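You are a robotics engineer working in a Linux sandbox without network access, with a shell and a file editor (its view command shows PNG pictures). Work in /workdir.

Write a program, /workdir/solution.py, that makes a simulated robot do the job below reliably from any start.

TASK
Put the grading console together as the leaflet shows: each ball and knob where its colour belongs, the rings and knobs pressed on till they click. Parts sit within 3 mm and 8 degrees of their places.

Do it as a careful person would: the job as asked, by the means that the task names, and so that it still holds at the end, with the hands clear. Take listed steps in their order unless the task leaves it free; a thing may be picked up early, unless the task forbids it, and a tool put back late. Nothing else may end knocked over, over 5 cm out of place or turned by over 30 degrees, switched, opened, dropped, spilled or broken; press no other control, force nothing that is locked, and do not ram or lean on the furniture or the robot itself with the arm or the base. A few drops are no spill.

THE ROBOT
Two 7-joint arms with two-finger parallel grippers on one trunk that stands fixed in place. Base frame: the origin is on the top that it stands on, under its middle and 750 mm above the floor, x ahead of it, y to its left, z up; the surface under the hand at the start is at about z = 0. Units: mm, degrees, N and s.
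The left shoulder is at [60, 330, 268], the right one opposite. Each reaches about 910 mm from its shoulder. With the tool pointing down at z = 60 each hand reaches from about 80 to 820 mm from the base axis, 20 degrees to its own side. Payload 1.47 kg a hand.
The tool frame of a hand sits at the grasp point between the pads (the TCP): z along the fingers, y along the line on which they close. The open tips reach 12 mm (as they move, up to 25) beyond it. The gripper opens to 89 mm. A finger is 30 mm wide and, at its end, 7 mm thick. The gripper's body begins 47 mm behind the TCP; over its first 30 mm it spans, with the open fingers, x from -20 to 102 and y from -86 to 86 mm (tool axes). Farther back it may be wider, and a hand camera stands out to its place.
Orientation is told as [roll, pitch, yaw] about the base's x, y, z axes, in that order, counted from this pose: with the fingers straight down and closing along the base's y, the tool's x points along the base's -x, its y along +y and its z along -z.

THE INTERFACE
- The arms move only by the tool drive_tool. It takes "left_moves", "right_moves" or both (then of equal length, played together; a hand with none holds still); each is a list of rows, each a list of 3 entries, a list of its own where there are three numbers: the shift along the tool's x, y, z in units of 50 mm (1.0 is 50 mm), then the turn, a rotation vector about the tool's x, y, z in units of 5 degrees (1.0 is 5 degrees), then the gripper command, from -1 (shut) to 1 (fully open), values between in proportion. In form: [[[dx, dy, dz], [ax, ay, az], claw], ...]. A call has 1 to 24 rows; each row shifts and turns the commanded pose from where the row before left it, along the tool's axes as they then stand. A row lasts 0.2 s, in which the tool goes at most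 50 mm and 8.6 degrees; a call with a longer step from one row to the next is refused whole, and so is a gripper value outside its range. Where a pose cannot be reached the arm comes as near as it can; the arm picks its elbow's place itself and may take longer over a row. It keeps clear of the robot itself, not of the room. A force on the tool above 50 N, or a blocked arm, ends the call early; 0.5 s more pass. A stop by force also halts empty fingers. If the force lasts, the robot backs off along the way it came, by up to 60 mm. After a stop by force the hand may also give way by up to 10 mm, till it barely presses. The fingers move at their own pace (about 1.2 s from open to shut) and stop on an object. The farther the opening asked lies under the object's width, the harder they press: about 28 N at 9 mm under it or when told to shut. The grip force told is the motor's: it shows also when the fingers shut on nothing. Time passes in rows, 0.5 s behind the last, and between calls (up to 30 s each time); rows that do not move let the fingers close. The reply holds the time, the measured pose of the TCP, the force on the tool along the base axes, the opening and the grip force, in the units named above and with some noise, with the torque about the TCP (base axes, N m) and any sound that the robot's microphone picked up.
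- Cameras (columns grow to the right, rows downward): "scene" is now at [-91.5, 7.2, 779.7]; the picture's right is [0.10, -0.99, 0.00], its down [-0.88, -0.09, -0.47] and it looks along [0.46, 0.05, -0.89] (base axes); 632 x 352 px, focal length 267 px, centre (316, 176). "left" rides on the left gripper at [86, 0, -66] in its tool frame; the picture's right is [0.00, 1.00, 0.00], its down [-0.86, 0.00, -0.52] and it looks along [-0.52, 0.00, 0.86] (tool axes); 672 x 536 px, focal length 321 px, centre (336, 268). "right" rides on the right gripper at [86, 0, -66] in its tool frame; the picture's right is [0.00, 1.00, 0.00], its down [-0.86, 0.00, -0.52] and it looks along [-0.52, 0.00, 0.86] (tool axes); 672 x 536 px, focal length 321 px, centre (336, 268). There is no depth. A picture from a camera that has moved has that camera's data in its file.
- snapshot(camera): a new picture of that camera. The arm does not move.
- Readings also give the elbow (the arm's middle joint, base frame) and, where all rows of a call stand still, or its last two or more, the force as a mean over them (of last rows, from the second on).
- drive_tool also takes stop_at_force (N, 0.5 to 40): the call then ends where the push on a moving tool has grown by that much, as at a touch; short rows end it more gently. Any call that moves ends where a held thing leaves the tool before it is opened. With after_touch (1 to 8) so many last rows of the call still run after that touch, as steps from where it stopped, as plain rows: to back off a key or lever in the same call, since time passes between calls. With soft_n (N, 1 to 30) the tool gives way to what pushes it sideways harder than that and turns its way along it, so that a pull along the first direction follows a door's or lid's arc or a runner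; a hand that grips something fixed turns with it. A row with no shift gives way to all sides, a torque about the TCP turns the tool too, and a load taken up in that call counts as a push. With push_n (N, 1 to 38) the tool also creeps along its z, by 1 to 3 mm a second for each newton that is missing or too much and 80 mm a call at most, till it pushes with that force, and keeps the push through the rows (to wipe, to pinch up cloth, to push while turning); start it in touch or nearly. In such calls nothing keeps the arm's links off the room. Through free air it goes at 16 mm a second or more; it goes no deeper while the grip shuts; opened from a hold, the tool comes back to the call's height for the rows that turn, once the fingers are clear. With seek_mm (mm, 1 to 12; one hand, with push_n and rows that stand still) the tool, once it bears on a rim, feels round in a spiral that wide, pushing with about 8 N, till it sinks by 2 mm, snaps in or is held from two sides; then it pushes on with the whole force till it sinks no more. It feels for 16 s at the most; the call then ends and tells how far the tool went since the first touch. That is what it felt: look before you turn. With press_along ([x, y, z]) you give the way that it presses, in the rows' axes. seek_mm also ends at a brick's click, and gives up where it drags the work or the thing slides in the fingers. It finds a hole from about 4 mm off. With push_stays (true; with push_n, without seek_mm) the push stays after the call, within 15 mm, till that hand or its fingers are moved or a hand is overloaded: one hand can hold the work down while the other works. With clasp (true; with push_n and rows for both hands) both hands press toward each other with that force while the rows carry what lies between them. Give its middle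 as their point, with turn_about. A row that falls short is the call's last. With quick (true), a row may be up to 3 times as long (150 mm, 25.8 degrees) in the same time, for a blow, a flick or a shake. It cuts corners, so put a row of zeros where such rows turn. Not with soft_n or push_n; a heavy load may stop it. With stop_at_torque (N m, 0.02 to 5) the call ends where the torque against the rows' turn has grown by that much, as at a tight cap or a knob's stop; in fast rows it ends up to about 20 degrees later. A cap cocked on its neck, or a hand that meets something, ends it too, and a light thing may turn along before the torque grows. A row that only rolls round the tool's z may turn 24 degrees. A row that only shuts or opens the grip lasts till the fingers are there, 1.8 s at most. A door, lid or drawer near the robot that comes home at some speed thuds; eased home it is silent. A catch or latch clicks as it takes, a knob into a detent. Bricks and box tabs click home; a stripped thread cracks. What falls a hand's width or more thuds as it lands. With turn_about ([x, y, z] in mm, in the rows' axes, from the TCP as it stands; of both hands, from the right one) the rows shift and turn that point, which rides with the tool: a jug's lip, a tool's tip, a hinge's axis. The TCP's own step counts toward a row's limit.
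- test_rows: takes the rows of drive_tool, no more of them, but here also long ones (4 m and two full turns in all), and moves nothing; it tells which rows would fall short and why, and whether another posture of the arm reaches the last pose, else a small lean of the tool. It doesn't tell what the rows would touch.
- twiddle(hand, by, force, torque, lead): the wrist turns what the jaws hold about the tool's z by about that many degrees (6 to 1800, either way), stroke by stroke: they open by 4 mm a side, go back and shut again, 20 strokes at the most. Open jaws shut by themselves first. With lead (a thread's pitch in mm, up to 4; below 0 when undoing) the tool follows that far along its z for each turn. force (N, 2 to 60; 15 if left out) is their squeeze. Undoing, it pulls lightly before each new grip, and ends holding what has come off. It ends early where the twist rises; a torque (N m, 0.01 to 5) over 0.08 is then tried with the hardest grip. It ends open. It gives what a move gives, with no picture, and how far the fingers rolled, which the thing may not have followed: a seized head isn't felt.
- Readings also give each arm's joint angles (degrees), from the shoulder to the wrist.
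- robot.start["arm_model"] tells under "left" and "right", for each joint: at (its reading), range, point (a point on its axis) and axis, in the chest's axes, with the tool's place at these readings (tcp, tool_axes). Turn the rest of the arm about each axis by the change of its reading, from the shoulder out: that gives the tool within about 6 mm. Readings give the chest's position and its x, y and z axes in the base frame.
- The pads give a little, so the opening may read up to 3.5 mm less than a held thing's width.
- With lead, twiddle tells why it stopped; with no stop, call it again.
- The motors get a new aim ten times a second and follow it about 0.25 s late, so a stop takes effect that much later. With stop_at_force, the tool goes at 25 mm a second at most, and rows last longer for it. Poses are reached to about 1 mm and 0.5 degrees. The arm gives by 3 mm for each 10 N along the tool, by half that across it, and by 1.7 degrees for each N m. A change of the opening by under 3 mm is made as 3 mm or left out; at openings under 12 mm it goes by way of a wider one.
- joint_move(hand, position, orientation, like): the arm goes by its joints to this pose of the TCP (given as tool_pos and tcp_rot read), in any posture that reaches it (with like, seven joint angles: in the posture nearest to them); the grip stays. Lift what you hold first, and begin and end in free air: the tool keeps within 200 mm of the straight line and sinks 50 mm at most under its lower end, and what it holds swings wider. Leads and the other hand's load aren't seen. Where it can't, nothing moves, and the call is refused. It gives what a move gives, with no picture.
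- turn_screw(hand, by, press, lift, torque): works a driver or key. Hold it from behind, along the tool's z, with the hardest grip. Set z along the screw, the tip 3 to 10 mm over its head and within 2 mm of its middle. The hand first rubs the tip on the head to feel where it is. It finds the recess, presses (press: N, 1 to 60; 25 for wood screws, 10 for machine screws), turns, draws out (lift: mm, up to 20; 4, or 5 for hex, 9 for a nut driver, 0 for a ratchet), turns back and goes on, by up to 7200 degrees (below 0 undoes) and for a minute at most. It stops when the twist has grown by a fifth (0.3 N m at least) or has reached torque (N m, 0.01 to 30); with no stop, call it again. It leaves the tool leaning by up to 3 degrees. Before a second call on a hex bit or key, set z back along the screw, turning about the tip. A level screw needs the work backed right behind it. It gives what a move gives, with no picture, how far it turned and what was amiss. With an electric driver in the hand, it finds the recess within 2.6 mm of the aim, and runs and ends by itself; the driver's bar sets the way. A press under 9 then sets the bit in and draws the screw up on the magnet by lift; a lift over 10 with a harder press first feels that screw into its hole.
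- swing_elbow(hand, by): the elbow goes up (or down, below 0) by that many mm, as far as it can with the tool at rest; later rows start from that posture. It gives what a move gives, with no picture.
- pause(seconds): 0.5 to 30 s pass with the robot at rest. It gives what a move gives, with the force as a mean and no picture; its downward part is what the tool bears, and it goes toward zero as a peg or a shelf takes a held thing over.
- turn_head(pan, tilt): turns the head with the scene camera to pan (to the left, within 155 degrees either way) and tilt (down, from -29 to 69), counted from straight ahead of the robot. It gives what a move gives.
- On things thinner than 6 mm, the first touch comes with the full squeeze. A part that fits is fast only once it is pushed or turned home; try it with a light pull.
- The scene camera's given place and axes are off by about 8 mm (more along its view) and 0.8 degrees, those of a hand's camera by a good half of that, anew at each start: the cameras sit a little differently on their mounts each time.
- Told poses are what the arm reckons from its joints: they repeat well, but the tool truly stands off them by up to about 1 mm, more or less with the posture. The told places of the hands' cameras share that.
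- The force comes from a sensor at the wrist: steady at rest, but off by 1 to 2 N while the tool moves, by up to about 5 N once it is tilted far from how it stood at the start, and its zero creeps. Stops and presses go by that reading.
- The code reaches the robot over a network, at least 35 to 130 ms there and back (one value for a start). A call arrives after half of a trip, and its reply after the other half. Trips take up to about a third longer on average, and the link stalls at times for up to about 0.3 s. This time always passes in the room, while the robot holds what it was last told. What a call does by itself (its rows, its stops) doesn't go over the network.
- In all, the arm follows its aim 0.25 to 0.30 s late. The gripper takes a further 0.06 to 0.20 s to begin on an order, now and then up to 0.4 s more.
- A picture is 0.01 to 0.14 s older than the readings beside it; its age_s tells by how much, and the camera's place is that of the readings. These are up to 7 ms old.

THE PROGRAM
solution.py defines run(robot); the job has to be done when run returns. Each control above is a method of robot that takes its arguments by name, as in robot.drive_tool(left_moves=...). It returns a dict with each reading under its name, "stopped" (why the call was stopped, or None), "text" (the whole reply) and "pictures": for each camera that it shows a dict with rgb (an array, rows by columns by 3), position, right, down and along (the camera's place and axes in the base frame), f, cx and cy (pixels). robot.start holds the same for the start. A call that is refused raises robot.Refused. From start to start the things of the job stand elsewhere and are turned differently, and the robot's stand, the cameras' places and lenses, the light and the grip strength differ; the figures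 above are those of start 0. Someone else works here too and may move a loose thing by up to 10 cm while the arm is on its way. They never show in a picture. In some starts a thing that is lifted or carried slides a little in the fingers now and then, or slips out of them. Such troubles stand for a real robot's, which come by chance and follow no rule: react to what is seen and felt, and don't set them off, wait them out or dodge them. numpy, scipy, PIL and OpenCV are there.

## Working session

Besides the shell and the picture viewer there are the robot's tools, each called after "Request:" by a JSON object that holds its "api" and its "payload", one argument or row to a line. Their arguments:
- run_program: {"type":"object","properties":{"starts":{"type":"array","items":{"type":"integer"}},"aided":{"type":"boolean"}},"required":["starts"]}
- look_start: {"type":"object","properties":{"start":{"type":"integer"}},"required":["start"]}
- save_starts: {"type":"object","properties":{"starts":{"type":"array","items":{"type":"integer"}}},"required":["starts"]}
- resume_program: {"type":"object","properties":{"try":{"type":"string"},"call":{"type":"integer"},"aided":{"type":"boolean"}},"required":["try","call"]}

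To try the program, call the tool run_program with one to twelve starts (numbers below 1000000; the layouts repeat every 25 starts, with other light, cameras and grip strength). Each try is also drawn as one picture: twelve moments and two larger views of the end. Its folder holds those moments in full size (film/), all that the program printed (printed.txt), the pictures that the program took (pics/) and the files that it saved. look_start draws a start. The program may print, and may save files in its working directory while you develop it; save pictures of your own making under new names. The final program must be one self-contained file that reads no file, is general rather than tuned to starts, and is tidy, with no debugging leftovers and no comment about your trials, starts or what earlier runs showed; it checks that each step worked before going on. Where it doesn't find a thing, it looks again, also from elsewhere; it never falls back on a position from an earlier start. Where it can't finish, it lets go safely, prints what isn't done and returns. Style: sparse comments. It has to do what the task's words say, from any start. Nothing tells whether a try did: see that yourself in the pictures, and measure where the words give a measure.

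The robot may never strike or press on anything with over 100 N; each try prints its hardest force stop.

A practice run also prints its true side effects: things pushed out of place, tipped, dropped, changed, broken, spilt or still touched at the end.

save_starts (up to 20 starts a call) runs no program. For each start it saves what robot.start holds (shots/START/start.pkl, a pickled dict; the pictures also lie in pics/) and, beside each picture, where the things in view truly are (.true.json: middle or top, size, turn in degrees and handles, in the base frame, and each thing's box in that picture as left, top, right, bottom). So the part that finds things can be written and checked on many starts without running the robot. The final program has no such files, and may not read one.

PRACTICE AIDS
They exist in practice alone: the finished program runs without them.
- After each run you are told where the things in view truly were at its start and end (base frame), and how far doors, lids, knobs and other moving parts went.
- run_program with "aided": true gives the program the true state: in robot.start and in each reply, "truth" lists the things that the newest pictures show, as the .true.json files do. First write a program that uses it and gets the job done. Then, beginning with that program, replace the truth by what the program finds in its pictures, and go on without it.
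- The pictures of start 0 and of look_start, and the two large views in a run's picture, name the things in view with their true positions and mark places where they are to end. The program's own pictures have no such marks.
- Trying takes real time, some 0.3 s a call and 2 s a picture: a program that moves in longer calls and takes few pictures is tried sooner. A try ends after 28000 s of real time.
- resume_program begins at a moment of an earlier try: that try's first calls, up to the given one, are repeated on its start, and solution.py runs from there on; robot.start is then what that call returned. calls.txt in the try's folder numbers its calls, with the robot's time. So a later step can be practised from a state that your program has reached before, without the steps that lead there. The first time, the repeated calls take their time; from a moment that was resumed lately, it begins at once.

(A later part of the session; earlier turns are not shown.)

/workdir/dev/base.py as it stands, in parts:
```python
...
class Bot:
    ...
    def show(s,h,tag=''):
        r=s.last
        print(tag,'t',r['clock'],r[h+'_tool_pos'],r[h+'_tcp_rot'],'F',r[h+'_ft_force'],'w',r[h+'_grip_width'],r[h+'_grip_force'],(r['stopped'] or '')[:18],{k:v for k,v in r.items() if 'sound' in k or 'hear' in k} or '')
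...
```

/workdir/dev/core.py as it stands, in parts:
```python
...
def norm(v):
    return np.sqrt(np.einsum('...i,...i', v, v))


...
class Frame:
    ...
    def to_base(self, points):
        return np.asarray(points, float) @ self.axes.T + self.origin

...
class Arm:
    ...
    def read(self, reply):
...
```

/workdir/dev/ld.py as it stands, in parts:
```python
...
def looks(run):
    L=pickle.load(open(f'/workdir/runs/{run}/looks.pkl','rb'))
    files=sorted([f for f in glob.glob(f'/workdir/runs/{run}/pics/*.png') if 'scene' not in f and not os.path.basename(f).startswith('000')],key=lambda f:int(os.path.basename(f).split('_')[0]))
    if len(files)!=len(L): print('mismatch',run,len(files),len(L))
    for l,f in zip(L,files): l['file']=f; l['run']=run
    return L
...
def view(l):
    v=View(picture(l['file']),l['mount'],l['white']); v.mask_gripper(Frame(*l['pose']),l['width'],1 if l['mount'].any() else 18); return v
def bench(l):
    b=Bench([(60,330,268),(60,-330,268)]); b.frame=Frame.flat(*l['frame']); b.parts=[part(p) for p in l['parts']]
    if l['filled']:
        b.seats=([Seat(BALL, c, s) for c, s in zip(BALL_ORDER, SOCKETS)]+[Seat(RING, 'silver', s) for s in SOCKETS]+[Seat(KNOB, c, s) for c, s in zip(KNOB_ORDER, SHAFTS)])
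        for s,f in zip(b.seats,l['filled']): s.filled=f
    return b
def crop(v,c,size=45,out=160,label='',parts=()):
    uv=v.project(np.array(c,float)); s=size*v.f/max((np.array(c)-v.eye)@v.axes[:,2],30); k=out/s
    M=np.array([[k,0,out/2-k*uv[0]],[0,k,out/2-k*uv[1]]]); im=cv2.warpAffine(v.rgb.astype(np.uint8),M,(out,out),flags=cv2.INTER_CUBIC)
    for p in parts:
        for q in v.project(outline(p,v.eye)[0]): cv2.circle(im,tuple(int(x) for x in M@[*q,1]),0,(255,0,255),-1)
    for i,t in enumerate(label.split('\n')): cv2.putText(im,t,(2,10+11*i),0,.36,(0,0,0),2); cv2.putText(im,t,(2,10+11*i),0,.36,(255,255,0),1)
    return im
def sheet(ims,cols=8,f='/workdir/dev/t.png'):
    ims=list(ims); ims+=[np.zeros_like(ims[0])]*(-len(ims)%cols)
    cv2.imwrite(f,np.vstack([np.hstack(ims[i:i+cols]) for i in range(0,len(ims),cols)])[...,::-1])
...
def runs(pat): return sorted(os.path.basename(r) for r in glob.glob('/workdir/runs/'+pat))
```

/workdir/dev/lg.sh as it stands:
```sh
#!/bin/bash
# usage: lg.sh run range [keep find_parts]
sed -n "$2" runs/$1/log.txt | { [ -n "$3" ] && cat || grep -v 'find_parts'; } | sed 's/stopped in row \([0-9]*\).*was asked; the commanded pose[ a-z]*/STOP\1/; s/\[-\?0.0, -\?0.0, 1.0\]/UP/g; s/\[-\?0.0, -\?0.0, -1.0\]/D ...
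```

```bash
cd /workdir; a=$(grep -n '^ 385 ' runs/013_start410/log.txt | cut -d: -f1); dev/lg.sh 013_start410 "$a,$((a+420))p" 1 150 | grep -E 'PLAN (line_up|set_down|deliver)|====|!!|fit_held|bore' | head -70
```

```text
!! green knob at y = 64 on the console: it slipped out of the fingers
  PLAN line_up left cost 9.6 [301.5,92.2,76.2] [45,-16,0,152,-0,43,-15] 37.8 green knob [11,0,19.7] DN s0.62
    bore_contrast 0.000
  PLAN deliver left cost 10.8 [363,93.9,80.5] [38,-7,0,144,-0,43,-142] 32.8 green knob [10.6,-0,19.6] [-0.01,-0,-1] s0.55
    fit_held green knob [10.6,-0,19.6] [-0.01,-0,-1] s0.55 -> green knob [10.3,0.4,19.9] [-0.01,0,-1] s0.59 0.2s
==== blue knob at y = 0 on the console
  PLAN line_up left cost 34.6 [181.5,-145.7,40.2] [76,12,0,121,-0,47,-104] 37.8 blue knob [0,0,19.7] DN s0.76
    bore_contrast 0.000
  PLAN set_down left cost 5.6 [104.9,-90.7,29.2] [84,0,0,136,-0,44,-96] 35.8 blue knob [-0.1,-0,19.7] DN s0.81
    fit_held blue knob [-0.1,-0,19.7] DN s0.81 -> blue knob [-0.6,0,19.9] DN s0.72
  PLAN line_up left cost 33.3 [105.2,-91.3,29.2] [84,0,0,136,-0,44,-81] 37.8 blue knob [0,0,19.7] DN s0.77
    bore_contrast 0.002
  PLAN set_down left cost 4.7 [104.8,-90.7,28.7] [84,0,0,136,0,44,-96] 35.8 blue knob [-0.2,0,19.2] DN s0.85
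    fit_held blue knob [-0.2,0,19.2] DN s0.85 -> blue knob [-0.7,0.2,19.5] DN s0.67
  PLAN line_up left cost 33.2 [104.1,-89.9,29.2] [84,0,0,136,-0,44,-81] 37.8 blue knob [0,0,19.7] DN s0.77
    bore_contrast 0.010
  PLAN set_down left cost 4.8 [105.1,-90.7,28.9] [84,0,0,136,0,44,-96] 35.8 blue knob [0.1,0,19.4] DN s0.83
    fit_held blue knob [0.1,0,19.4] DN s0.83 -> blue knob [0.1,0.2,19.9] DN s0.72
  PLAN line_up left cost 33.2 [104.8,-90.9,29.2] [84,0,0,136,-0,44,-81] 37.8 blue knob [0,0,19.7] DN s0.78
    bore_contrast 0.011
  PLAN set_down left cost 4.8 [105.5,-90.5,29.5] [84,0,0,136,1,44,-74] 35.8 blue knob [0.4,0,19.9] DN s0.86
    fit_held blue knob [0.4,0,19.9] DN s0.86 -> blue knob [0.2,0.1,20.4] DN s0.71
  PLAN line_up left cost 33.4 [103.6,-90.6,29.2] [84,0,0,136,-0,44,-81] 37.8 blue knob [0,0,19.7] DN s0.79
    bore_contrast 0.004
  PLAN set_down left cost 4.8 [105.5,-90.5,28.4] [84,0,0,136,1,44,-74] 35.8 blue knob [0.4,-0,18.8] DN s0.83
    fit_held blue knob [0.4,-0,18.8] DN s0.83 -> blue knob [0.1,0.1,19.2] DN s0.71
  PLAN line_up left cost 33.4 [103.7,-90.5,29.2] [84,0,0,136,-0,44,-81] 37.8 blue knob [0,0,19.7] DN s0.79
    bore_contrast 0.006
  PLAN set_down left cost 5.0 [105.3,-90.5,28.7] [84,0,0,136,1,44,-74] 35.8 blue knob [0.2,0,19.1] DN s0.86
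    fit_held blue knob [0.2,0,19.1] DN s0.86 -> blue knob [0.2,0.2,19.5] DN s0.70
  PLAN line_up left cost 33.4 [104.2,-91.4,29.2] [84,0,0,136,-0,44,-81] 37.8 blue knob [0,0,19.7] DN s0.79
    bore_contrast 0.000
  PLAN set_down left cost 4.8 [104.8,-90.7,28.1] [84,0,0,136,0,44,-96] 35.8 blue knob [-0.2,-0,18.6] DN s0.84
    fit_held blue knob [-0.2,-0,18.6] DN s0.84 -> blue knob [-0.5,0.3,19] DN s0.70
  PLAN line_up left cost 33.3 [105.1,-91.6,29.2] [84,0,0,136,-0,44,-81] 37.8 blue knob [0,0,19.7] DN s0.79
    bore_contrast 0.001
  PLAN set_down left cost 4.8 [105.2,-90.7,28.1] [84,0,0,136,0,44,-96] 35.8 blue knob [0.2,0,18.6] DN s0.83
    fit_held blue knob [0.2,0,18.6] DN s0.83 -> blue knob [-0.2,0.2,19] DN s0.72
  PLAN line_up left cost 33.2 [103.9,-90.8,29.2] [84,0,0,136,-0,44,-81] 37.8 blue knob [0,0,19.7] DN s0.77
    bore_contrast 0.000
  PLAN set_down left cost 4.7 [105.6,-90.4,29.9] [84,0,0,136,1,44,-74] 35.8 blue knob [0.5,0,20.3] DN s0.84
    fit_held blue knob [0.5,0,20.3] DN s0.84 -> blue knob [0.2,0.3,20.8] DN s0.68
  PLAN line_up left cost 33.3 [106,-90.5,29.2] [84,0,0,136,-0,44,-81] 37.8 blue knob [0,0,19.7] DN s0.79
    bore_contrast 0.012
  PLAN set_down left cost 4.1 [106,-90.2,28.4] [84,0,0,136,1,44,-74] 35.8 blue knob [0.9,0,18.8] DN s0.87
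    fit_held blue knob [0.9,0,18.8] DN s0.87 -> blue knob [0.5,0.3,19.2] DN s0.67
  PLAN line_up left cost 33.4 [104.5,-90.9,29.2] [84,0,0,136,-0,44,-81] 37.8 blue knob [0,0,19.7] DN s0.78
    bore_contrast 0.002
  PLAN set_down left cost 4.8 [105,-90.7,29.6] [84,0,0,136,-0,44,-96] 35.8 blue knob [0.1,0,20.1] DN s0.83
    fit_held blue knob [0.1,0,20.1] DN s0.83 -> blue knob [0.1,0.5,20.5] [-0.01,-0,-1] s0.72
  PLAN line_up left cost 33.2 [105.9,-90.3,29.2] [84,0,0,136,-0,44,-81] 37.8 blue knob [0,0,19.7] DN s0.79
    bore_contrast 0.000
  PLAN set_down left cost 4.8 [105,-90.7,28.8] [84,0,0,136,-0,44,-96] 35.8 blue knob [0,0,19.3] DN s0.83
    fit_held blue knob [0,0,19.3] DN s0.83 -> blue knob [-0.4,0.2,19.5] DN s0.71
  PLAN line_up left cost 33.2 [105.5,-89.7,29.2] [84,0,0,136,-0,44,-81] 37.8 blue knob [0,0,19.7] DN s0.79
    bore_contrast 0.005
  PLAN set_down left cost 4.8 [104.4,-90.7,28.6] [84,0,0,136,0,44,-96] 35.8 blue knob [-0.6,0,19.1] DN s0.84
    fit_held blue knob [-0.6,0,19.1] DN s0.84 -> blue knob [-1,0.4,19.4] DN s0.72
  PLAN line_up left cost 33.2 [104.8,-90.5,29.2] [84,0,0,136,-0,44,-81] 37.8 blue knob [0,0,19.7] DN s0.78
    bore_contrast 0.002
  PLAN set_down left cost 4.8 [104.1,-90.7,28.6] [84,0,0,136,-0,44,-96] 35.8 blue knob [-0.8,0,19.1] DN s0.84
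    fit_held blue knob [-0.8,0,19.1] DN s0.84 -> blue knob [-1.1,0.3,19.6] DN s0.73
  PLAN line_up left cost 33.2 [103.7,-90.7,29.2] [84,0,0,136,-0,44,-81] 37.8 blue knob [0,0,19.7] DN s0.77
    bore_contrast 0.003
  PLAN set_down left cost 4.8 [104.8,-90.7,29.3] [84,0,0,136,0,44,-96] 35.8 blue knob [-0.2,0,19.8] DN s0.85
    fit_held blue knob [-0.2,0,19.8] DN s0.85 -> blue knob [-0.2,0.1,20.3] DN s0.74
==== yellow knob at y = -64 on the console
  PLAN line_up right cost 6.0 [403.7,-170.8,40.2] [25,-8,0,145,-0,43,-95] 37.8 yellow knob [0,0,19.7] DN s0.80
    bore_contrast 0.004
!! yellow knob at y = -64 on the console: it slipped out of the fingers
```

```bash
cd /workdir; a=$(grep -n '^ 297 ' runs/013_start403/log.txt | cut -d: -f1); dev/lg.sh 013_start403 "$a,$((a+62))p" 1 170 | grep -vE ' drive | joint '; a=$(grep -n '^ 404 ' runs/013_start403/log.txt | cut -d: -f1);  echo ...;  dev/lg.sh 013_start403 "$((a+25)),$((a+45))p" 1 170 | grep -vE ' drive | joint '; echo; a=$(grep -n '^ 119 ' runs/013_start421/log.txt | cut -d: -f1); dev/lg.sh 013_start421 "$a,$((a+30))p" 1 200 | grep -vE ' joint '
```

```text
 297 LOOK find
    find_parts green knob [459.2,240.5,21.9] [1,0.01,0] s0.60 | grey ball [435.6,341.1,31] UP s0.39 2.1s
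  PLAN look_at left cost 3.3 [506.3,280,132.6] [1,13,0,116,13,65,-146] 0.0 
 299 LOOK line_up
    find_parts green knob [460,241.4,21.9] [1,0.01,0] s0.54 1.5s
  PLAN look_at left cost 6.2 [469.6,241.6,152.8] [11,3,0,125,2,62,10] 0.0 
 301 LOOK tell_ends
    bore_contrast 0.000
  PLAN look_at left cost 10.0 [435.7,258.8,150.8] [6,-19,0,154,26,32,116] 0.0 
 303 LOOK tell_ends
    bore_contrast 0.000
  PLAN line_up left cost 48.2 [473,241.6,38.6] [12,0,0,136,0,44,-167] 37.8 green knob [13,0,16.7] [1,0,0] s0.54
 306 LOOK line_up
    find_parts  1.5s
!! green knob at y = 64 on the console: it is not where it was
  PLAN look_at left cost 3.3 [507,280.9,220.7] [0,7,0,108,12,79,-143] 0.0 
 308 LOOK find
    find_parts green knob [459.8,241.5,21.9] [1,0,0] s0.57 | grey ball [271.1,346.6,31] UP s0.36 2.2s
  PLAN look_at left cost 0.0 [506.8,281,132.6] [1,13,0,116,13,65,-146] 0.0 
 310 LOOK line_up
    find_parts green knob [459.8,241.3,21.9] [1,0,0] s0.51 1.4s
  PLAN look_at left cost 12.2 [469.4,241.3,152.8] [11,3,0,125,2,62,10] 0.0 
 312 LOOK tell_ends
    bore_contrast 0.000
  PLAN look_at left cost 12.0 [427.2,268.7,123.6] [8,-11,0,149,4,40,135] 0.0 
 314 LOOK tell_ends
    bore_contrast 0.000
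  PLAN line_up right cost 55.9 [472.8,241.3,38.6] [54,59,0,45,-0,76,-126] 37.8 green knob [13,0,16.7] [1,0,0] s0.51
 319 LOOK line_up
    find_parts  1.3s
!! green knob at y = 64 on the console: it is not where it was
  PLAN look_at left cost 6.0 [490.5,188.1,220.7] [24,9,0,106,-11,80,147] 0.0 
 323 LOOK find
    find_parts green knob [459.6,241.5,21.9] [1,0.01,0] s0.64 2.2s
  PLAN look_at left cost 0.0 [490.3,188.3,132.6] [23,14,0,114,-12,67,149] 0.0 
 325 LOOK line_up
    find_parts green knob [459.6,241.3,21.9] [-1,0,0] s0.58 | white knob [287.8,259.8,21.9] [-0.01,1,0] s0.49 1.5s
  PLAN look_at left cost 11.0 [427.2,268.8,123.6] [8,-11,0,149,4,40,135] 0.0 
 327 LOOK tell_ends
    bore_contrast 0.000
  PLAN look_at left cost 12.0 [469.2,241.2,152.8] [11,3,0,125,2,62,10] 0.0 
 329 LOOK tell_ends
    bore_contrast 0.000
  PLAN line_up left cost 73.5 [472.6,241.2,38.6] [12,0,0,136,0,44,-168] 37.8 green knob [13,0,16.7] [-1,-0,-0] s0.58
...
 418 LOOK line_up
    find_parts green knob [460,241,21.9] [-1,-0.01,0] s0.54 1.2s
!! green knob at y = 64 on the console: there is no room to grasp it
==== blue knob at y = 0 on the console
  PLAN line_up right cost 6.0 [340.2,-257.4,40.2] [15,-27,0,161,0,45,-120] 37.8 blue knob [0,0,19.7] DN s0.75
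 421 LOOK line_up
    find_parts blue knob [340.3,-258,20.5] UP s0.80 1.5s
    bore_contrast 0.002
  PLAN deliver right cost 3.1 [403.6,78.9,80.7] [50,19,0,110,0,51,-130] 32.8 blue knob [0.1,-0,19.9] [0.01,0,-1] s0.80
 427 LOOK check_grip
    fit_held blue knob [0.1,-0,19.9] [0.01,0,-1] s0.80 -> blue knob [0,-0.5,20.5] DN s0.52 0.2s
    fit_console [0.41,0.31,0.15] 0.02 s0.75 0.1s

 119 LOOK find
    find_parts yellow knob [230,20.8,20.5] UP s0.77 | blue knob [244.2,234.8,20.5] UP s0.75 | silver ring [279.3,128.9,52.5] UP s0.73 | green knob [180.8,475.6,9.5] UP s0.69 | silver ring [326.3,163.9
  PLAN line_up left cost 3.4 [279.3,128.9,70.7] [43,-24,0,160,0,44,-122] 74.0 silver ring [0,0,18.2] DN s0.73
 121 t227.5 drive l  [279.3,129.1,115.6] [-0.1,0,14.9] F [0,0,-0.5] w 72.5   
 122 LOOK line_up
    find_parts yellow knob [229.2,21.6,20.5] UP s0.79 | silver ring [278.8,129.4,52.5] UP s0.76 | blue knob [243.6,234.9,20.5] UP s0.66 | silver ring [323.6,163.7,63.8] [-0.12,-0.3,0.95] s0.48 2.1s
 123 t231.1 drive l  [278.5,129.3,86.3] [-0.1,0,14.9] F [0.3,0.1,-0.3] w 72.5   
 124 t232.6 drive l f6 [279,129.6,70.1] [0,0,15.4] F [0.1,0.2,-0.2] w 72.5   
 125 t234.0 drive l  [279.1,129.5,70.2] [0,0,15.4] F [-0.1,0.1,0.1] w 57.4   
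 126 t235.3 drive l  [278.9,129.3,115.3] [0,0,15.4] F [0,0.2,-0.8] w 57.4   
  PLAN deliver left cost 26.3 [329.5,179.6,71.5] [29,-21,0,158,0,43,-76] 69.0 silver ring [0.3,-0,17.7] DN s0.76
 128 LOOK check_grip
    fit_held silver ring [0.3,-0,17.7] DN s0.76 -> silver ring [0.2,0.9,18] [-0.01,0,-1] s0.54 0.5s
  PLAN deliver left cost 30.5 [328.5,179.5,71.8] [29,-22,0,159,1,43,104] 69.0 silver ring [0.2,0.9,18] [-0.01,0,-1] s0.54
 130 LOOK check_grip
    fit_held silver ring [0.2,0.9,18] [-0.01,0,-1] s0.54 -> silver ring [-1.2,1.1,23.3] DN s0.67 0.4s
    fit_console [0.91,-0.72,0.16] -0.04 s0.60
 131 t243.7 drive l  [331.8,178.1,98.3] [0.4,-0.2,-105] F [-3.2,1.3,19] w 56.2   
 132 t244.8 drive l  [327.1,182.4,81.1] [-0.5,0,-104.5] F [0.4,0.2,0.4] w 56.2   
 133 t246.1 drive l f7 [327,181.4,80.9] [-0.4,0,-104.7] F [0.6,0.3,1.5] w 56.2  STOP4
 134 t247.4 drive l  [327.1,182.8,80.7] [-0.4,0,-104.7] F [-0.1,-0.1,-0.3] w 68.8   
 135 t248.4 drive l  [326.4,182.6,111] [-0.3,0,-104.7] F [-0.1,0.3,-0.3] w 68.8   
!! silver ring at y = 0 on the console: no hand can get there
!! silver ring at y = 0 on the console: no hand can get there
!! silver ring at y = 0 on the console: no hand can get there
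!! silver ring at y = 0 on the console: no hand can get there
!! silver ring at y = 0 on the console: no hand can get there
!! silver ring at y = 0 on the console: no hand can get there
```

```bash
cd /workdir; cat > dev/show.py <<'E'
# show.py RUN:CALL[:x,y,z[:size]] ...
exec(open('/workdir/dev/ld.py').read())
ims=[]
for a in sys.argv[1:]:
    a=a.split(':'); run=[r for r in runs('*start'+a[0])][-1]
    l=[l for l in looks(run) if l['call']>=int(a[1])][0]; v=view(l); b=bench(l)
    c=b.frame.to_base([float(x) for x in a[2].split(',')]); size=float(a[3]) if len(a)>3 else 150
    ims.append(crop(v,c,size,320,f"{a[0]} {l['call']} {l['why']}",[p for p in b.parts if norm(p.centre-c)<60]))
sheet(ims,4)
E
python3 dev/show.py 403:299:99,162,22:110 403:306:99,162,22:110 403:416:99,162,22:110 421:119:-50,-30,55 421:123:-50,-30,55 419:180:-28,-36,61 419:440:-28,-36,61 423:130:-20,-26,60
```

```text
(no output)
```

View /workdir/dev/t.png

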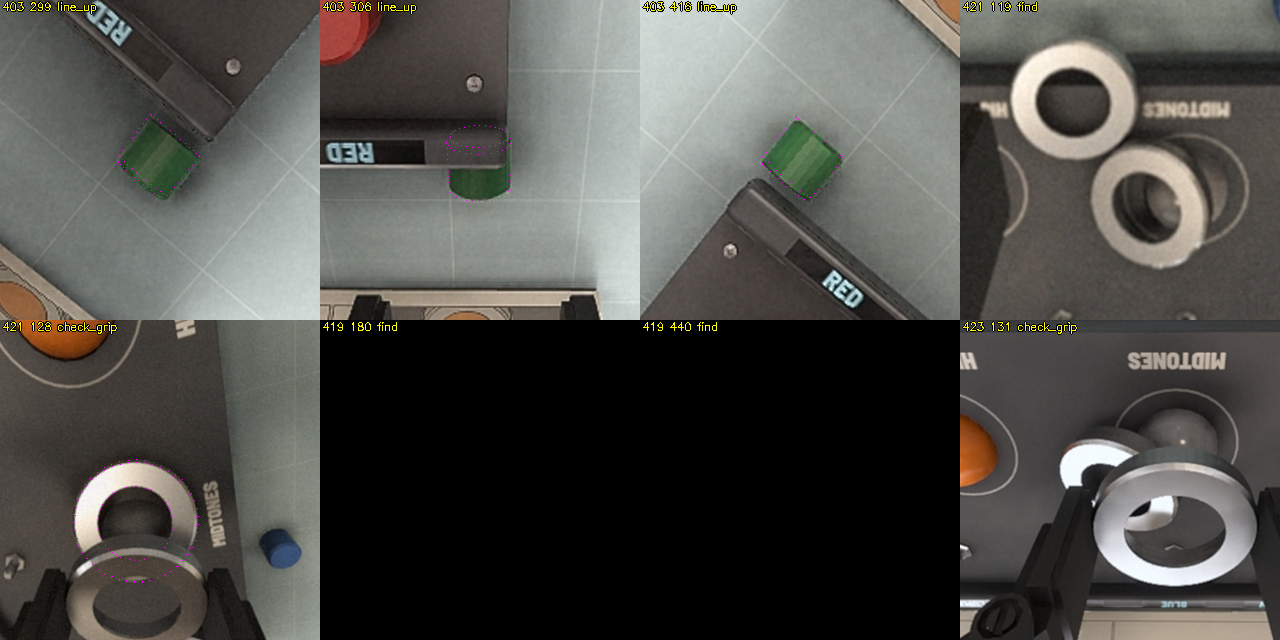

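```bash
cd /workdir; wc -l src/*.py; cat src/a_geometry.py
```

```text
  377 src/a_geometry.py
  489 src/b_vision.py
  181 src/c_arm.py
  219 src/d_plan.py
  379 src/e_job.py
 1645 total
"""Puts the grading console together in the leaflet's order: balls, rings, knobs.

Lengths are in mm and angles in degrees. The console's frame lies on the table
under its middle, with x toward the leaflet and y to the left.
"""
from contextlib import suppress
from dataclasses import dataclass, field, replace
from functools import lru_cache, partial, reduce
from itertools import product

import cv2
import numpy as np
from scipy.optimize import least_squares
from scipy.spatial.transform import Rotation

UP = np.array([0.0, 0.0, 1.0])
TOOL_DOWN = np.diag([-1.0, 1.0, -1.0])
FULL_OPEN = 89.0
CAMERA = np.array([86.0, 0.0, -66.0])
WRIST = 240.0
CARRY_HEIGHT = 92.0

BOARD_TOP, PLATE_TOP, SHAFT_TOP = 11.0, 47.0, 61.0
SOCKETS = [(-30.0, y) for y in (108.0, 0.0, -108.0)]
SHAFTS = [(43.0, y) for y in (128.0, 64.0, 0.0, -64.0, -128.0)]
BALL_RESTS = [(x, 270.0) for x in (-95.0, -10.0, 75.0)]
TABLE = np.array([[-425, -700, -50], [385, 700, 900]])
BOARD = np.array([[-165, -340, -50], [355, 340, BOARD_TOP]])
BODY = np.array([[-85, -170, 0], [85, 170, PLATE_TOP]])
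DISPLAY = np.array([[73, -170, 0], [85, 170, 61]])
LEAFLET_FOOT, LEAFLET_BACK, LEAFLET_SIDE, LEAFLET_TOP = 159.5, 353.0, 210.0, 276.0
LEAFLET_UP = np.array([0.4515, 0.0, 0.8923])
MAST_BLOCK = np.array([[-70, -26, 0], [62, 26, 116]])
MAST_POSTS = [(0, 0, 51, 50), (0, 0, 42, 95), (0, 0, 19, 800)]

SURVEY = [(x, y, 20.0) for x, y in ((-170, 270), (30, 270), (-190, 0), (90, 0), (-170, -270), (30, -270))]
WIDER_SURVEY = [(x, y, 20.0) for x, y in product((-300, -60, 180), (-500, 500))] + [
    (x, y, 20.0) for x, y in product((-340, 260), (-280, 280))]
FROM_ABOVE = [(0.2 * tilt, yaw, tilt) for tilt in (0, 15, 30, 45) for yaw in np.arange(0, 360, 20.0)]
FROM_ASIDE = [(0.2 * abs(tilt - 30), yaw, tilt) for _, yaw, tilt in FROM_ABOVE]

BALL_ORDER = ('blue', 'grey', 'orange')
KNOB_ORDER = ('red', 'green', 'blue', 'yellow', 'white')
BORE_CONTRAST = 0.09
WEAK_MATCH = 0.35
PLATE_TINT = np.array([0.97, 0.99, 1.04])
HUES = {'red': 0, 'orange': 25, 'yellow': 48, 'green': 135, 'blue': 220}


@dataclass(frozen=True)
class Kind:
    name: str
    radius: float
    height: float
    colours: tuple
    seated: float
    chamfer: tuple = (0.0, 0.0)
    bores: tuple = ()


BALL = Kind('ball', 20.0, 40.0, ('grey', 'blue', 'orange'), 45.0)
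RING = Kind('ring', 29.0, 11.0, ('silver',), 52.5, (1.05, 1.6), (17.25, 20.5))
KNOB = Kind('knob', 10.9, 19.0, ('white', 'red', 'green', 'blue', 'yellow'), 59.5, (1.2, 1.8))


@dataclass(eq=False)
class Part:
    kind: Kind
    centre: np.ndarray
    axis: np.ndarray = field(default_factory=UP.copy)
    colour: str = ''
    score: float = 0.0
    distance: float = np.inf
    way_known: bool = False

    @property
    def lying(self):
        return abs(self.axis[2]) < 0.5

    @property
    def upright(self):
        return self.axis[2] >= 0.5

    @property
    def certain(self):
        return self.score > 0.45 + 0.06 * (self.colour == self.kind.colours[0])

    @property
    def half_height(self):
        if self.kind is BALL:
            return BALL.radius
        return abs(self.axis[2]) * self.kind.height / 2 + norm(self.axis[:2]) * self.kind.radius

    @property
    def across(self):
        """The width between the fingers, for a part in the tool's frame."""
        return self.kind.height if abs(self.axis[1]) > 0.7 else 2 * self.kind.radius

    @property
    def spread(self):
        return np.hypot(self.kind.radius, self.kind.height / 2) if self.lying else self.kind.radius

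    def flipped(self):
        return replace(self, axis=-self.axis)

    def overlaps(self, other):
        if {self.kind, other.kind} == {BALL, RING} and min(self.centre[2], other.centre[2]) > PLATE_TOP - 6:
            return False
        return norm((self.centre - other.centre)[:2]) < 0.75 * (self.kind.radius + other.kind.radius)


@dataclass(eq=False)
class Seat:
    kind: Kind
    colour: str
    spot: tuple
    filled: bool = False
    clicked: bool = False
    done: bool = False

    def __str__(self):
        return f'{self.colour} {self.kind.name} at y = {self.spot[1]:.0f} on the console'

    def takes(self, part):
        return part.kind is self.kind and part.colour == self.colour

    def part(self, frame):
        """The part as it rests on this seat before it is pressed home."""
        return Part(self.kind, frame.to_base([*self.spot, self.kind.seated + 1.3 * (self.kind is not BALL)]),
                    colour=self.colour)


class Setback(Exception):
    """A step did not work out and has to be tried afresh."""


class Refusal(Setback):
    """The arm could not make a move."""


class Missing(Setback):
    """A part was searched for in vain."""


class Slip(Setback):
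    def __init__(self, part):
        super().__init__('it slipped out of the fingers')
        self.part = part


def norm(v):
    return np.sqrt(np.einsum('...i,...i', v, v))


def cross(a, b):
    a, b, ahead, behind = np.asarray(a), np.asarray(b), [1, 2, 0], [2, 0, 1]
    return a.take(ahead, -1) * b.take(behind, -1) - a.take(behind, -1) * b.take(ahead, -1)


def unit(v):
    return v / np.maximum(norm(v), 1e-9)[..., None]


def wrap(angle):
    return (angle + 180) % 360 - 180


def turn(rotvec):
    return cv2.Rodrigues(np.radians(rotvec))[0]


def turn_between(a, b):
    """The rotation vector, in a's axes, that takes the axes a to the axes b."""
    return Rotation.from_matrix(a.T @ b).as_rotvec(degrees=True)


def tipping(a, b):
    """The shortest rotation that takes the direction a to b."""
    normal = cross(a, b)
    return turn(unit(normal) * np.degrees(np.arctan2(norm(normal), a @ b)))


def heading(v):
    return np.degrees(np.arctan2(v[..., 1], v[..., 0]))


def level(angle):
    a = np.radians(angle)
    return np.stack([np.cos(a), np.sin(a), np.zeros_like(a)], -1)


def tool_axes(yaw, lean=0.0, roll=0.0):
    """The tool pointing down; a positive lean lifts the side with the camera."""
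    return turn([0, 0, yaw]) @ turn([0, lean, 0]) @ turn([roll, 0, 0]) @ TOOL_DOWN


@dataclass(eq=False)
class Frame:
    origin: np.ndarray
    axes: np.ndarray

    @classmethod
    def flat(cls, x, y, yaw):
        return cls(np.array([x, y, 0.0]), turn(yaw * UP))

    @classmethod
    def stack(cls, frames):
        return cls(np.array([f.origin for f in frames]), np.array([f.axes for f in frames]))

    @property
    def yaw(self):
        return heading(cross(self.axes[..., 1], UP))

    def shifted(self, by):
        return Frame(self.origin + by, self.axes)

    def to_base(self, points):
        return np.asarray(points, float) @ self.axes.T + self.origin

    def to_local(self, points):
        return (points - self.origin) @ self.axes

    def part_to_base(self, part):
        return replace(part, centre=self.to_base(part.centre), axis=self.axes @ part.axis)

    def part_to_local(self, part):
        return replace(part, centre=self.to_local(part.centre), axis=part.axis @ self.axes)


def tip_reach(width):
    """How far the finger tips stand beyond the TCP at this opening."""
    return np.sqrt(55.0 ** 2 - ((width - 19.3) / 2) ** 2) - 29.75


def gripper_boxes(width):
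    """The fingers and the palm as (low corner, high corner) in the tool's frame."""
    half, tip = width / 2, tip_reach(width)
    knuckle = np.array([half + 12, tip - 48])
    elbow = np.array([50 + 0.34 * width, -41 - 0.32 * width])
    finger = [((-15, half, tip - 44), (15, half + 7, tip)),
              ((-9, half + 7, tip - 44), (9, half + 14, tip - 8)),
              ((-14, half, tip - 68), (14, half + 18, tip - 42))]
    for y, z in np.linspace(knuckle, elbow, 5)[1:]:
        finger.append(((-8, y - 7, z - 20), (8, y + 7, z + 7)))
    mirrored = [((a[0], -b[1], a[2]), (b[0], -a[1], b[2])) for a, b in finger]
    return np.array(finger + mirrored + [((-22, -54, -68), (22, 54, -47))], float)


@lru_cache(maxsize=None)
def gripper_points(width):
    """Points on the whole hand with its camera, in the tool's frame."""
    rear = [((-30, -54, -125), (30, 54, -68)), ((-40, -50, -180), (40, 50, -125)),
            ((-55, -20, -128), (-30, 20, -78)), ((74, -20, -104), (112, 20, -60))]
    points = []
    for low, high in np.concatenate([gripper_boxes(width), rear]):
        step = 7.5 if high[2] > -10 else 25.0
        counts = np.ceil((high - low) / step).astype(int) + 1
        grid = np.array(list(product(*map(np.linspace, low, high, counts))))
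        points.append(grid[(np.isclose(grid, low) | np.isclose(grid, high)).sum(1) >= 2])
    return np.concatenate(points)


def circle(axis, count):
    """Radial directions round an axis, and their tangents."""
    a = unit(cross(axis, [1.0, 0, 0] if abs(axis[0]) < 0.8 else [0, 1.0, 0]))
    b = cross(axis, a)
    angle = np.linspace(0, 2 * np.pi, count, endpoint=False)[:, None]
    return np.cos(angle) * a + np.sin(angle) * b, np.cos(angle) * b - np.sin(angle) * a


def hull_points(part):
    rim = part.kind.radius * circle(part.axis, 12)[0]
    return np.concatenate([part.centre + side * part.kind.height / 2 * part.axis + rim for side in (-1, 1)])


def box_gap(points, box):
    d = np.maximum(box[0] - points, points - box[1])
    return norm(np.maximum(d, 0)) + np.minimum(reduce(np.maximum, np.moveaxis(d, -1, 0)), 0)


def post_gap(points, posts):
    """Distance to the nearest of some upright cylinders (x, y, radius, top)."""
    gaps = []
    for x, y, radius, top in posts:
        side, over = norm(points[..., :2] - (x, y)) - radius, points[..., 2] - top
        gaps.append(np.where(over > 0, np.sqrt(np.maximum(side, 0) ** 2 + over ** 2), np.maximum(side, over)))
    return reduce(np.minimum, gaps, np.inf)


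class Bench:
    """What stands on the table: the kit, the robot's own feet and the parts."""

    def __init__(self, shoulders):
        self.frame = None
        self.parts = []
        self.seats = ([Seat(BALL, c, s) for c, s in zip(BALL_ORDER, SOCKETS)] + [Seat(RING, 'silver', s) for s in SOCKETS]
                      + [Seat(KNOB, c, s) for c, s in zip(KNOB_ORDER, SHAFTS)])
        self.posts = MAST_POSTS + [(x, y, r, z) for x, y, _ in shoulders for r, z in ((66, 14), (48, 330))]

    def table_margin(self, points):
        return -box_gap(self.frame.to_local(points) * [1, 1, 0] + 400 * UP, TABLE)

    def side_margin(self, points):
        """How far points are from whatever may stand beside the table."""
        return np.inf if self.frame is None else TABLE[1, 1] + 105 - abs(self.frame.to_local(points)[..., 1])

    def fitted(self):
        return [seat.part(self.frame) for seat in self.seats if seat.filled]

    def floor(self, points):
        local = self.frame.to_local(points)[..., :2]
        height = np.zeros(local.shape[:-1])
        for box in (BOARD, BODY):
            height[((local >= box[0, :2]) & (local <= box[1, :2])).all(-1)] = box[1, 2]
        return height

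    def relief(self, points):
        """The height of whatever a ring could rest on."""
        height, local = self.floor(points), self.frame.to_local(points)
        for rest in BALL_RESTS:
            height[abs(norm(local[:, :2] - rest) - 15.5) < 3] = BOARD_TOP + 4
        for shaft in SHAFTS:
            height[norm(local[:, :2] - shaft) < 4] = SHAFT_TOP
        height[box_gap(local * [1, 1, 0] + UP, DISPLAY) < 0] = DISPLAY[1, 2]
        for part in self.fitted():
            if part.kind is BALL:
                inside = BALL.radius ** 2 - norm(points[:, :2] - part.centre[:2]) ** 2
                height = np.where(inside > 0, part.centre[2] + np.sqrt(abs(inside)), height)
        return height

    def floor_gap(self, points):
        local, wider = self.frame.to_local(points), np.array([[-1, -1, 0], [1, 1, 0]])
        return np.minimum.reduce([points[..., 2], box_gap(local, BOARD + wider), box_gap(local, BODY + wider),
                                  post_gap(local, [(x, y, 19, BOARD_TOP + 4) for x, y in BALL_RESTS])])

    def wall_gap(self, points):
        """Distance to the fixed things that stand up from the table and the board."""
        gap = np.minimum(post_gap(points, self.posts), box_gap(points, MAST_BLOCK))
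        if self.frame is None:
            return gap
        local = self.frame.to_local(points)
        x, y, z = np.moveaxis(local, -1, 0)
        face = (LEAFLET_FOOT - x) * LEAFLET_UP[2] + (z - BOARD_TOP) * LEAFLET_UP[0]
        leaflet = np.maximum.reduce([face, x - LEAFLET_BACK, abs(y) - LEAFLET_SIDE, z - LEAFLET_TOP])
        return np.minimum.reduce([gap, leaflet, box_gap(local, DISPLAY), box_gap(local, BODY - [0 * UP, 7 * UP])])

    def air_gap(self, points):
        """Distance to the walls and to the layer in which parts may lie."""
        gap = np.minimum(self.wall_gap(points), points[..., 2] - 55)
        if self.frame is None:
            return gap
        return np.minimum(gap, box_gap(self.frame.to_local(points), BODY + [0 * UP, 25 * UP]))

    def gap(self, points, skip=None):
        """Distance to all that the hand must not touch, apart from the floors and what is at skip."""
        posts = [(*self.frame.to_base([*s, 0])[:2], 3.5, SHAFT_TOP) for s in SHAFTS]
        posts += [(*p.centre[:2], p.spread, p.centre[2] + p.half_height) for p in self.parts + self.fitted()]
        low, high = points.min(0) - 90, points.max(0) + 90
        posts = [p for p in posts if low[0] < p[0] < high[0] and low[1] < p[1] < high[1]
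                 and (skip is None or np.hypot(p[0] - skip[0], p[1] - skip[1]) > 5)]
        return np.minimum(self.wall_gap(points), post_gap(points, posts))

    def hides(self, points, eye):
        steps = np.array([4, 8, 12, 18, 26, 36, 50, 70, 95, 125, 165, 220, 290])
        rays = eye - points
        along = points[:, None] + unit(rays)[:, None] * np.minimum(steps, norm(rays)[:, None] - 30)[..., None]
        return (np.minimum(self.wall_gap(along), box_gap(self.frame.to_local(along), BOARD)) < 0).any(1)

    def resting_ring(self, xy):
        """The ring at this spot, tilted so that its middle lies lowest."""
        under = np.concatenate([r * level(np.arange(0, 360, 7.5)) for r in (19, 22.5, 26, 29)])
        height = self.relief(np.array([*xy, 0]) + under)
        slopes = np.concatenate([np.tan(np.radians(t)) * level(np.arange(0, 360, 10)) for t in range(0, 27)])
        middle = (height - slopes @ under.T).max(1)
        best = np.argmin(middle + 0.5 * norm(slopes))
        axis = unit(UP - slopes[best])
        return Part(RING, np.array([*xy, middle[best] + RING.height / 2 / axis[2]]), axis)
```

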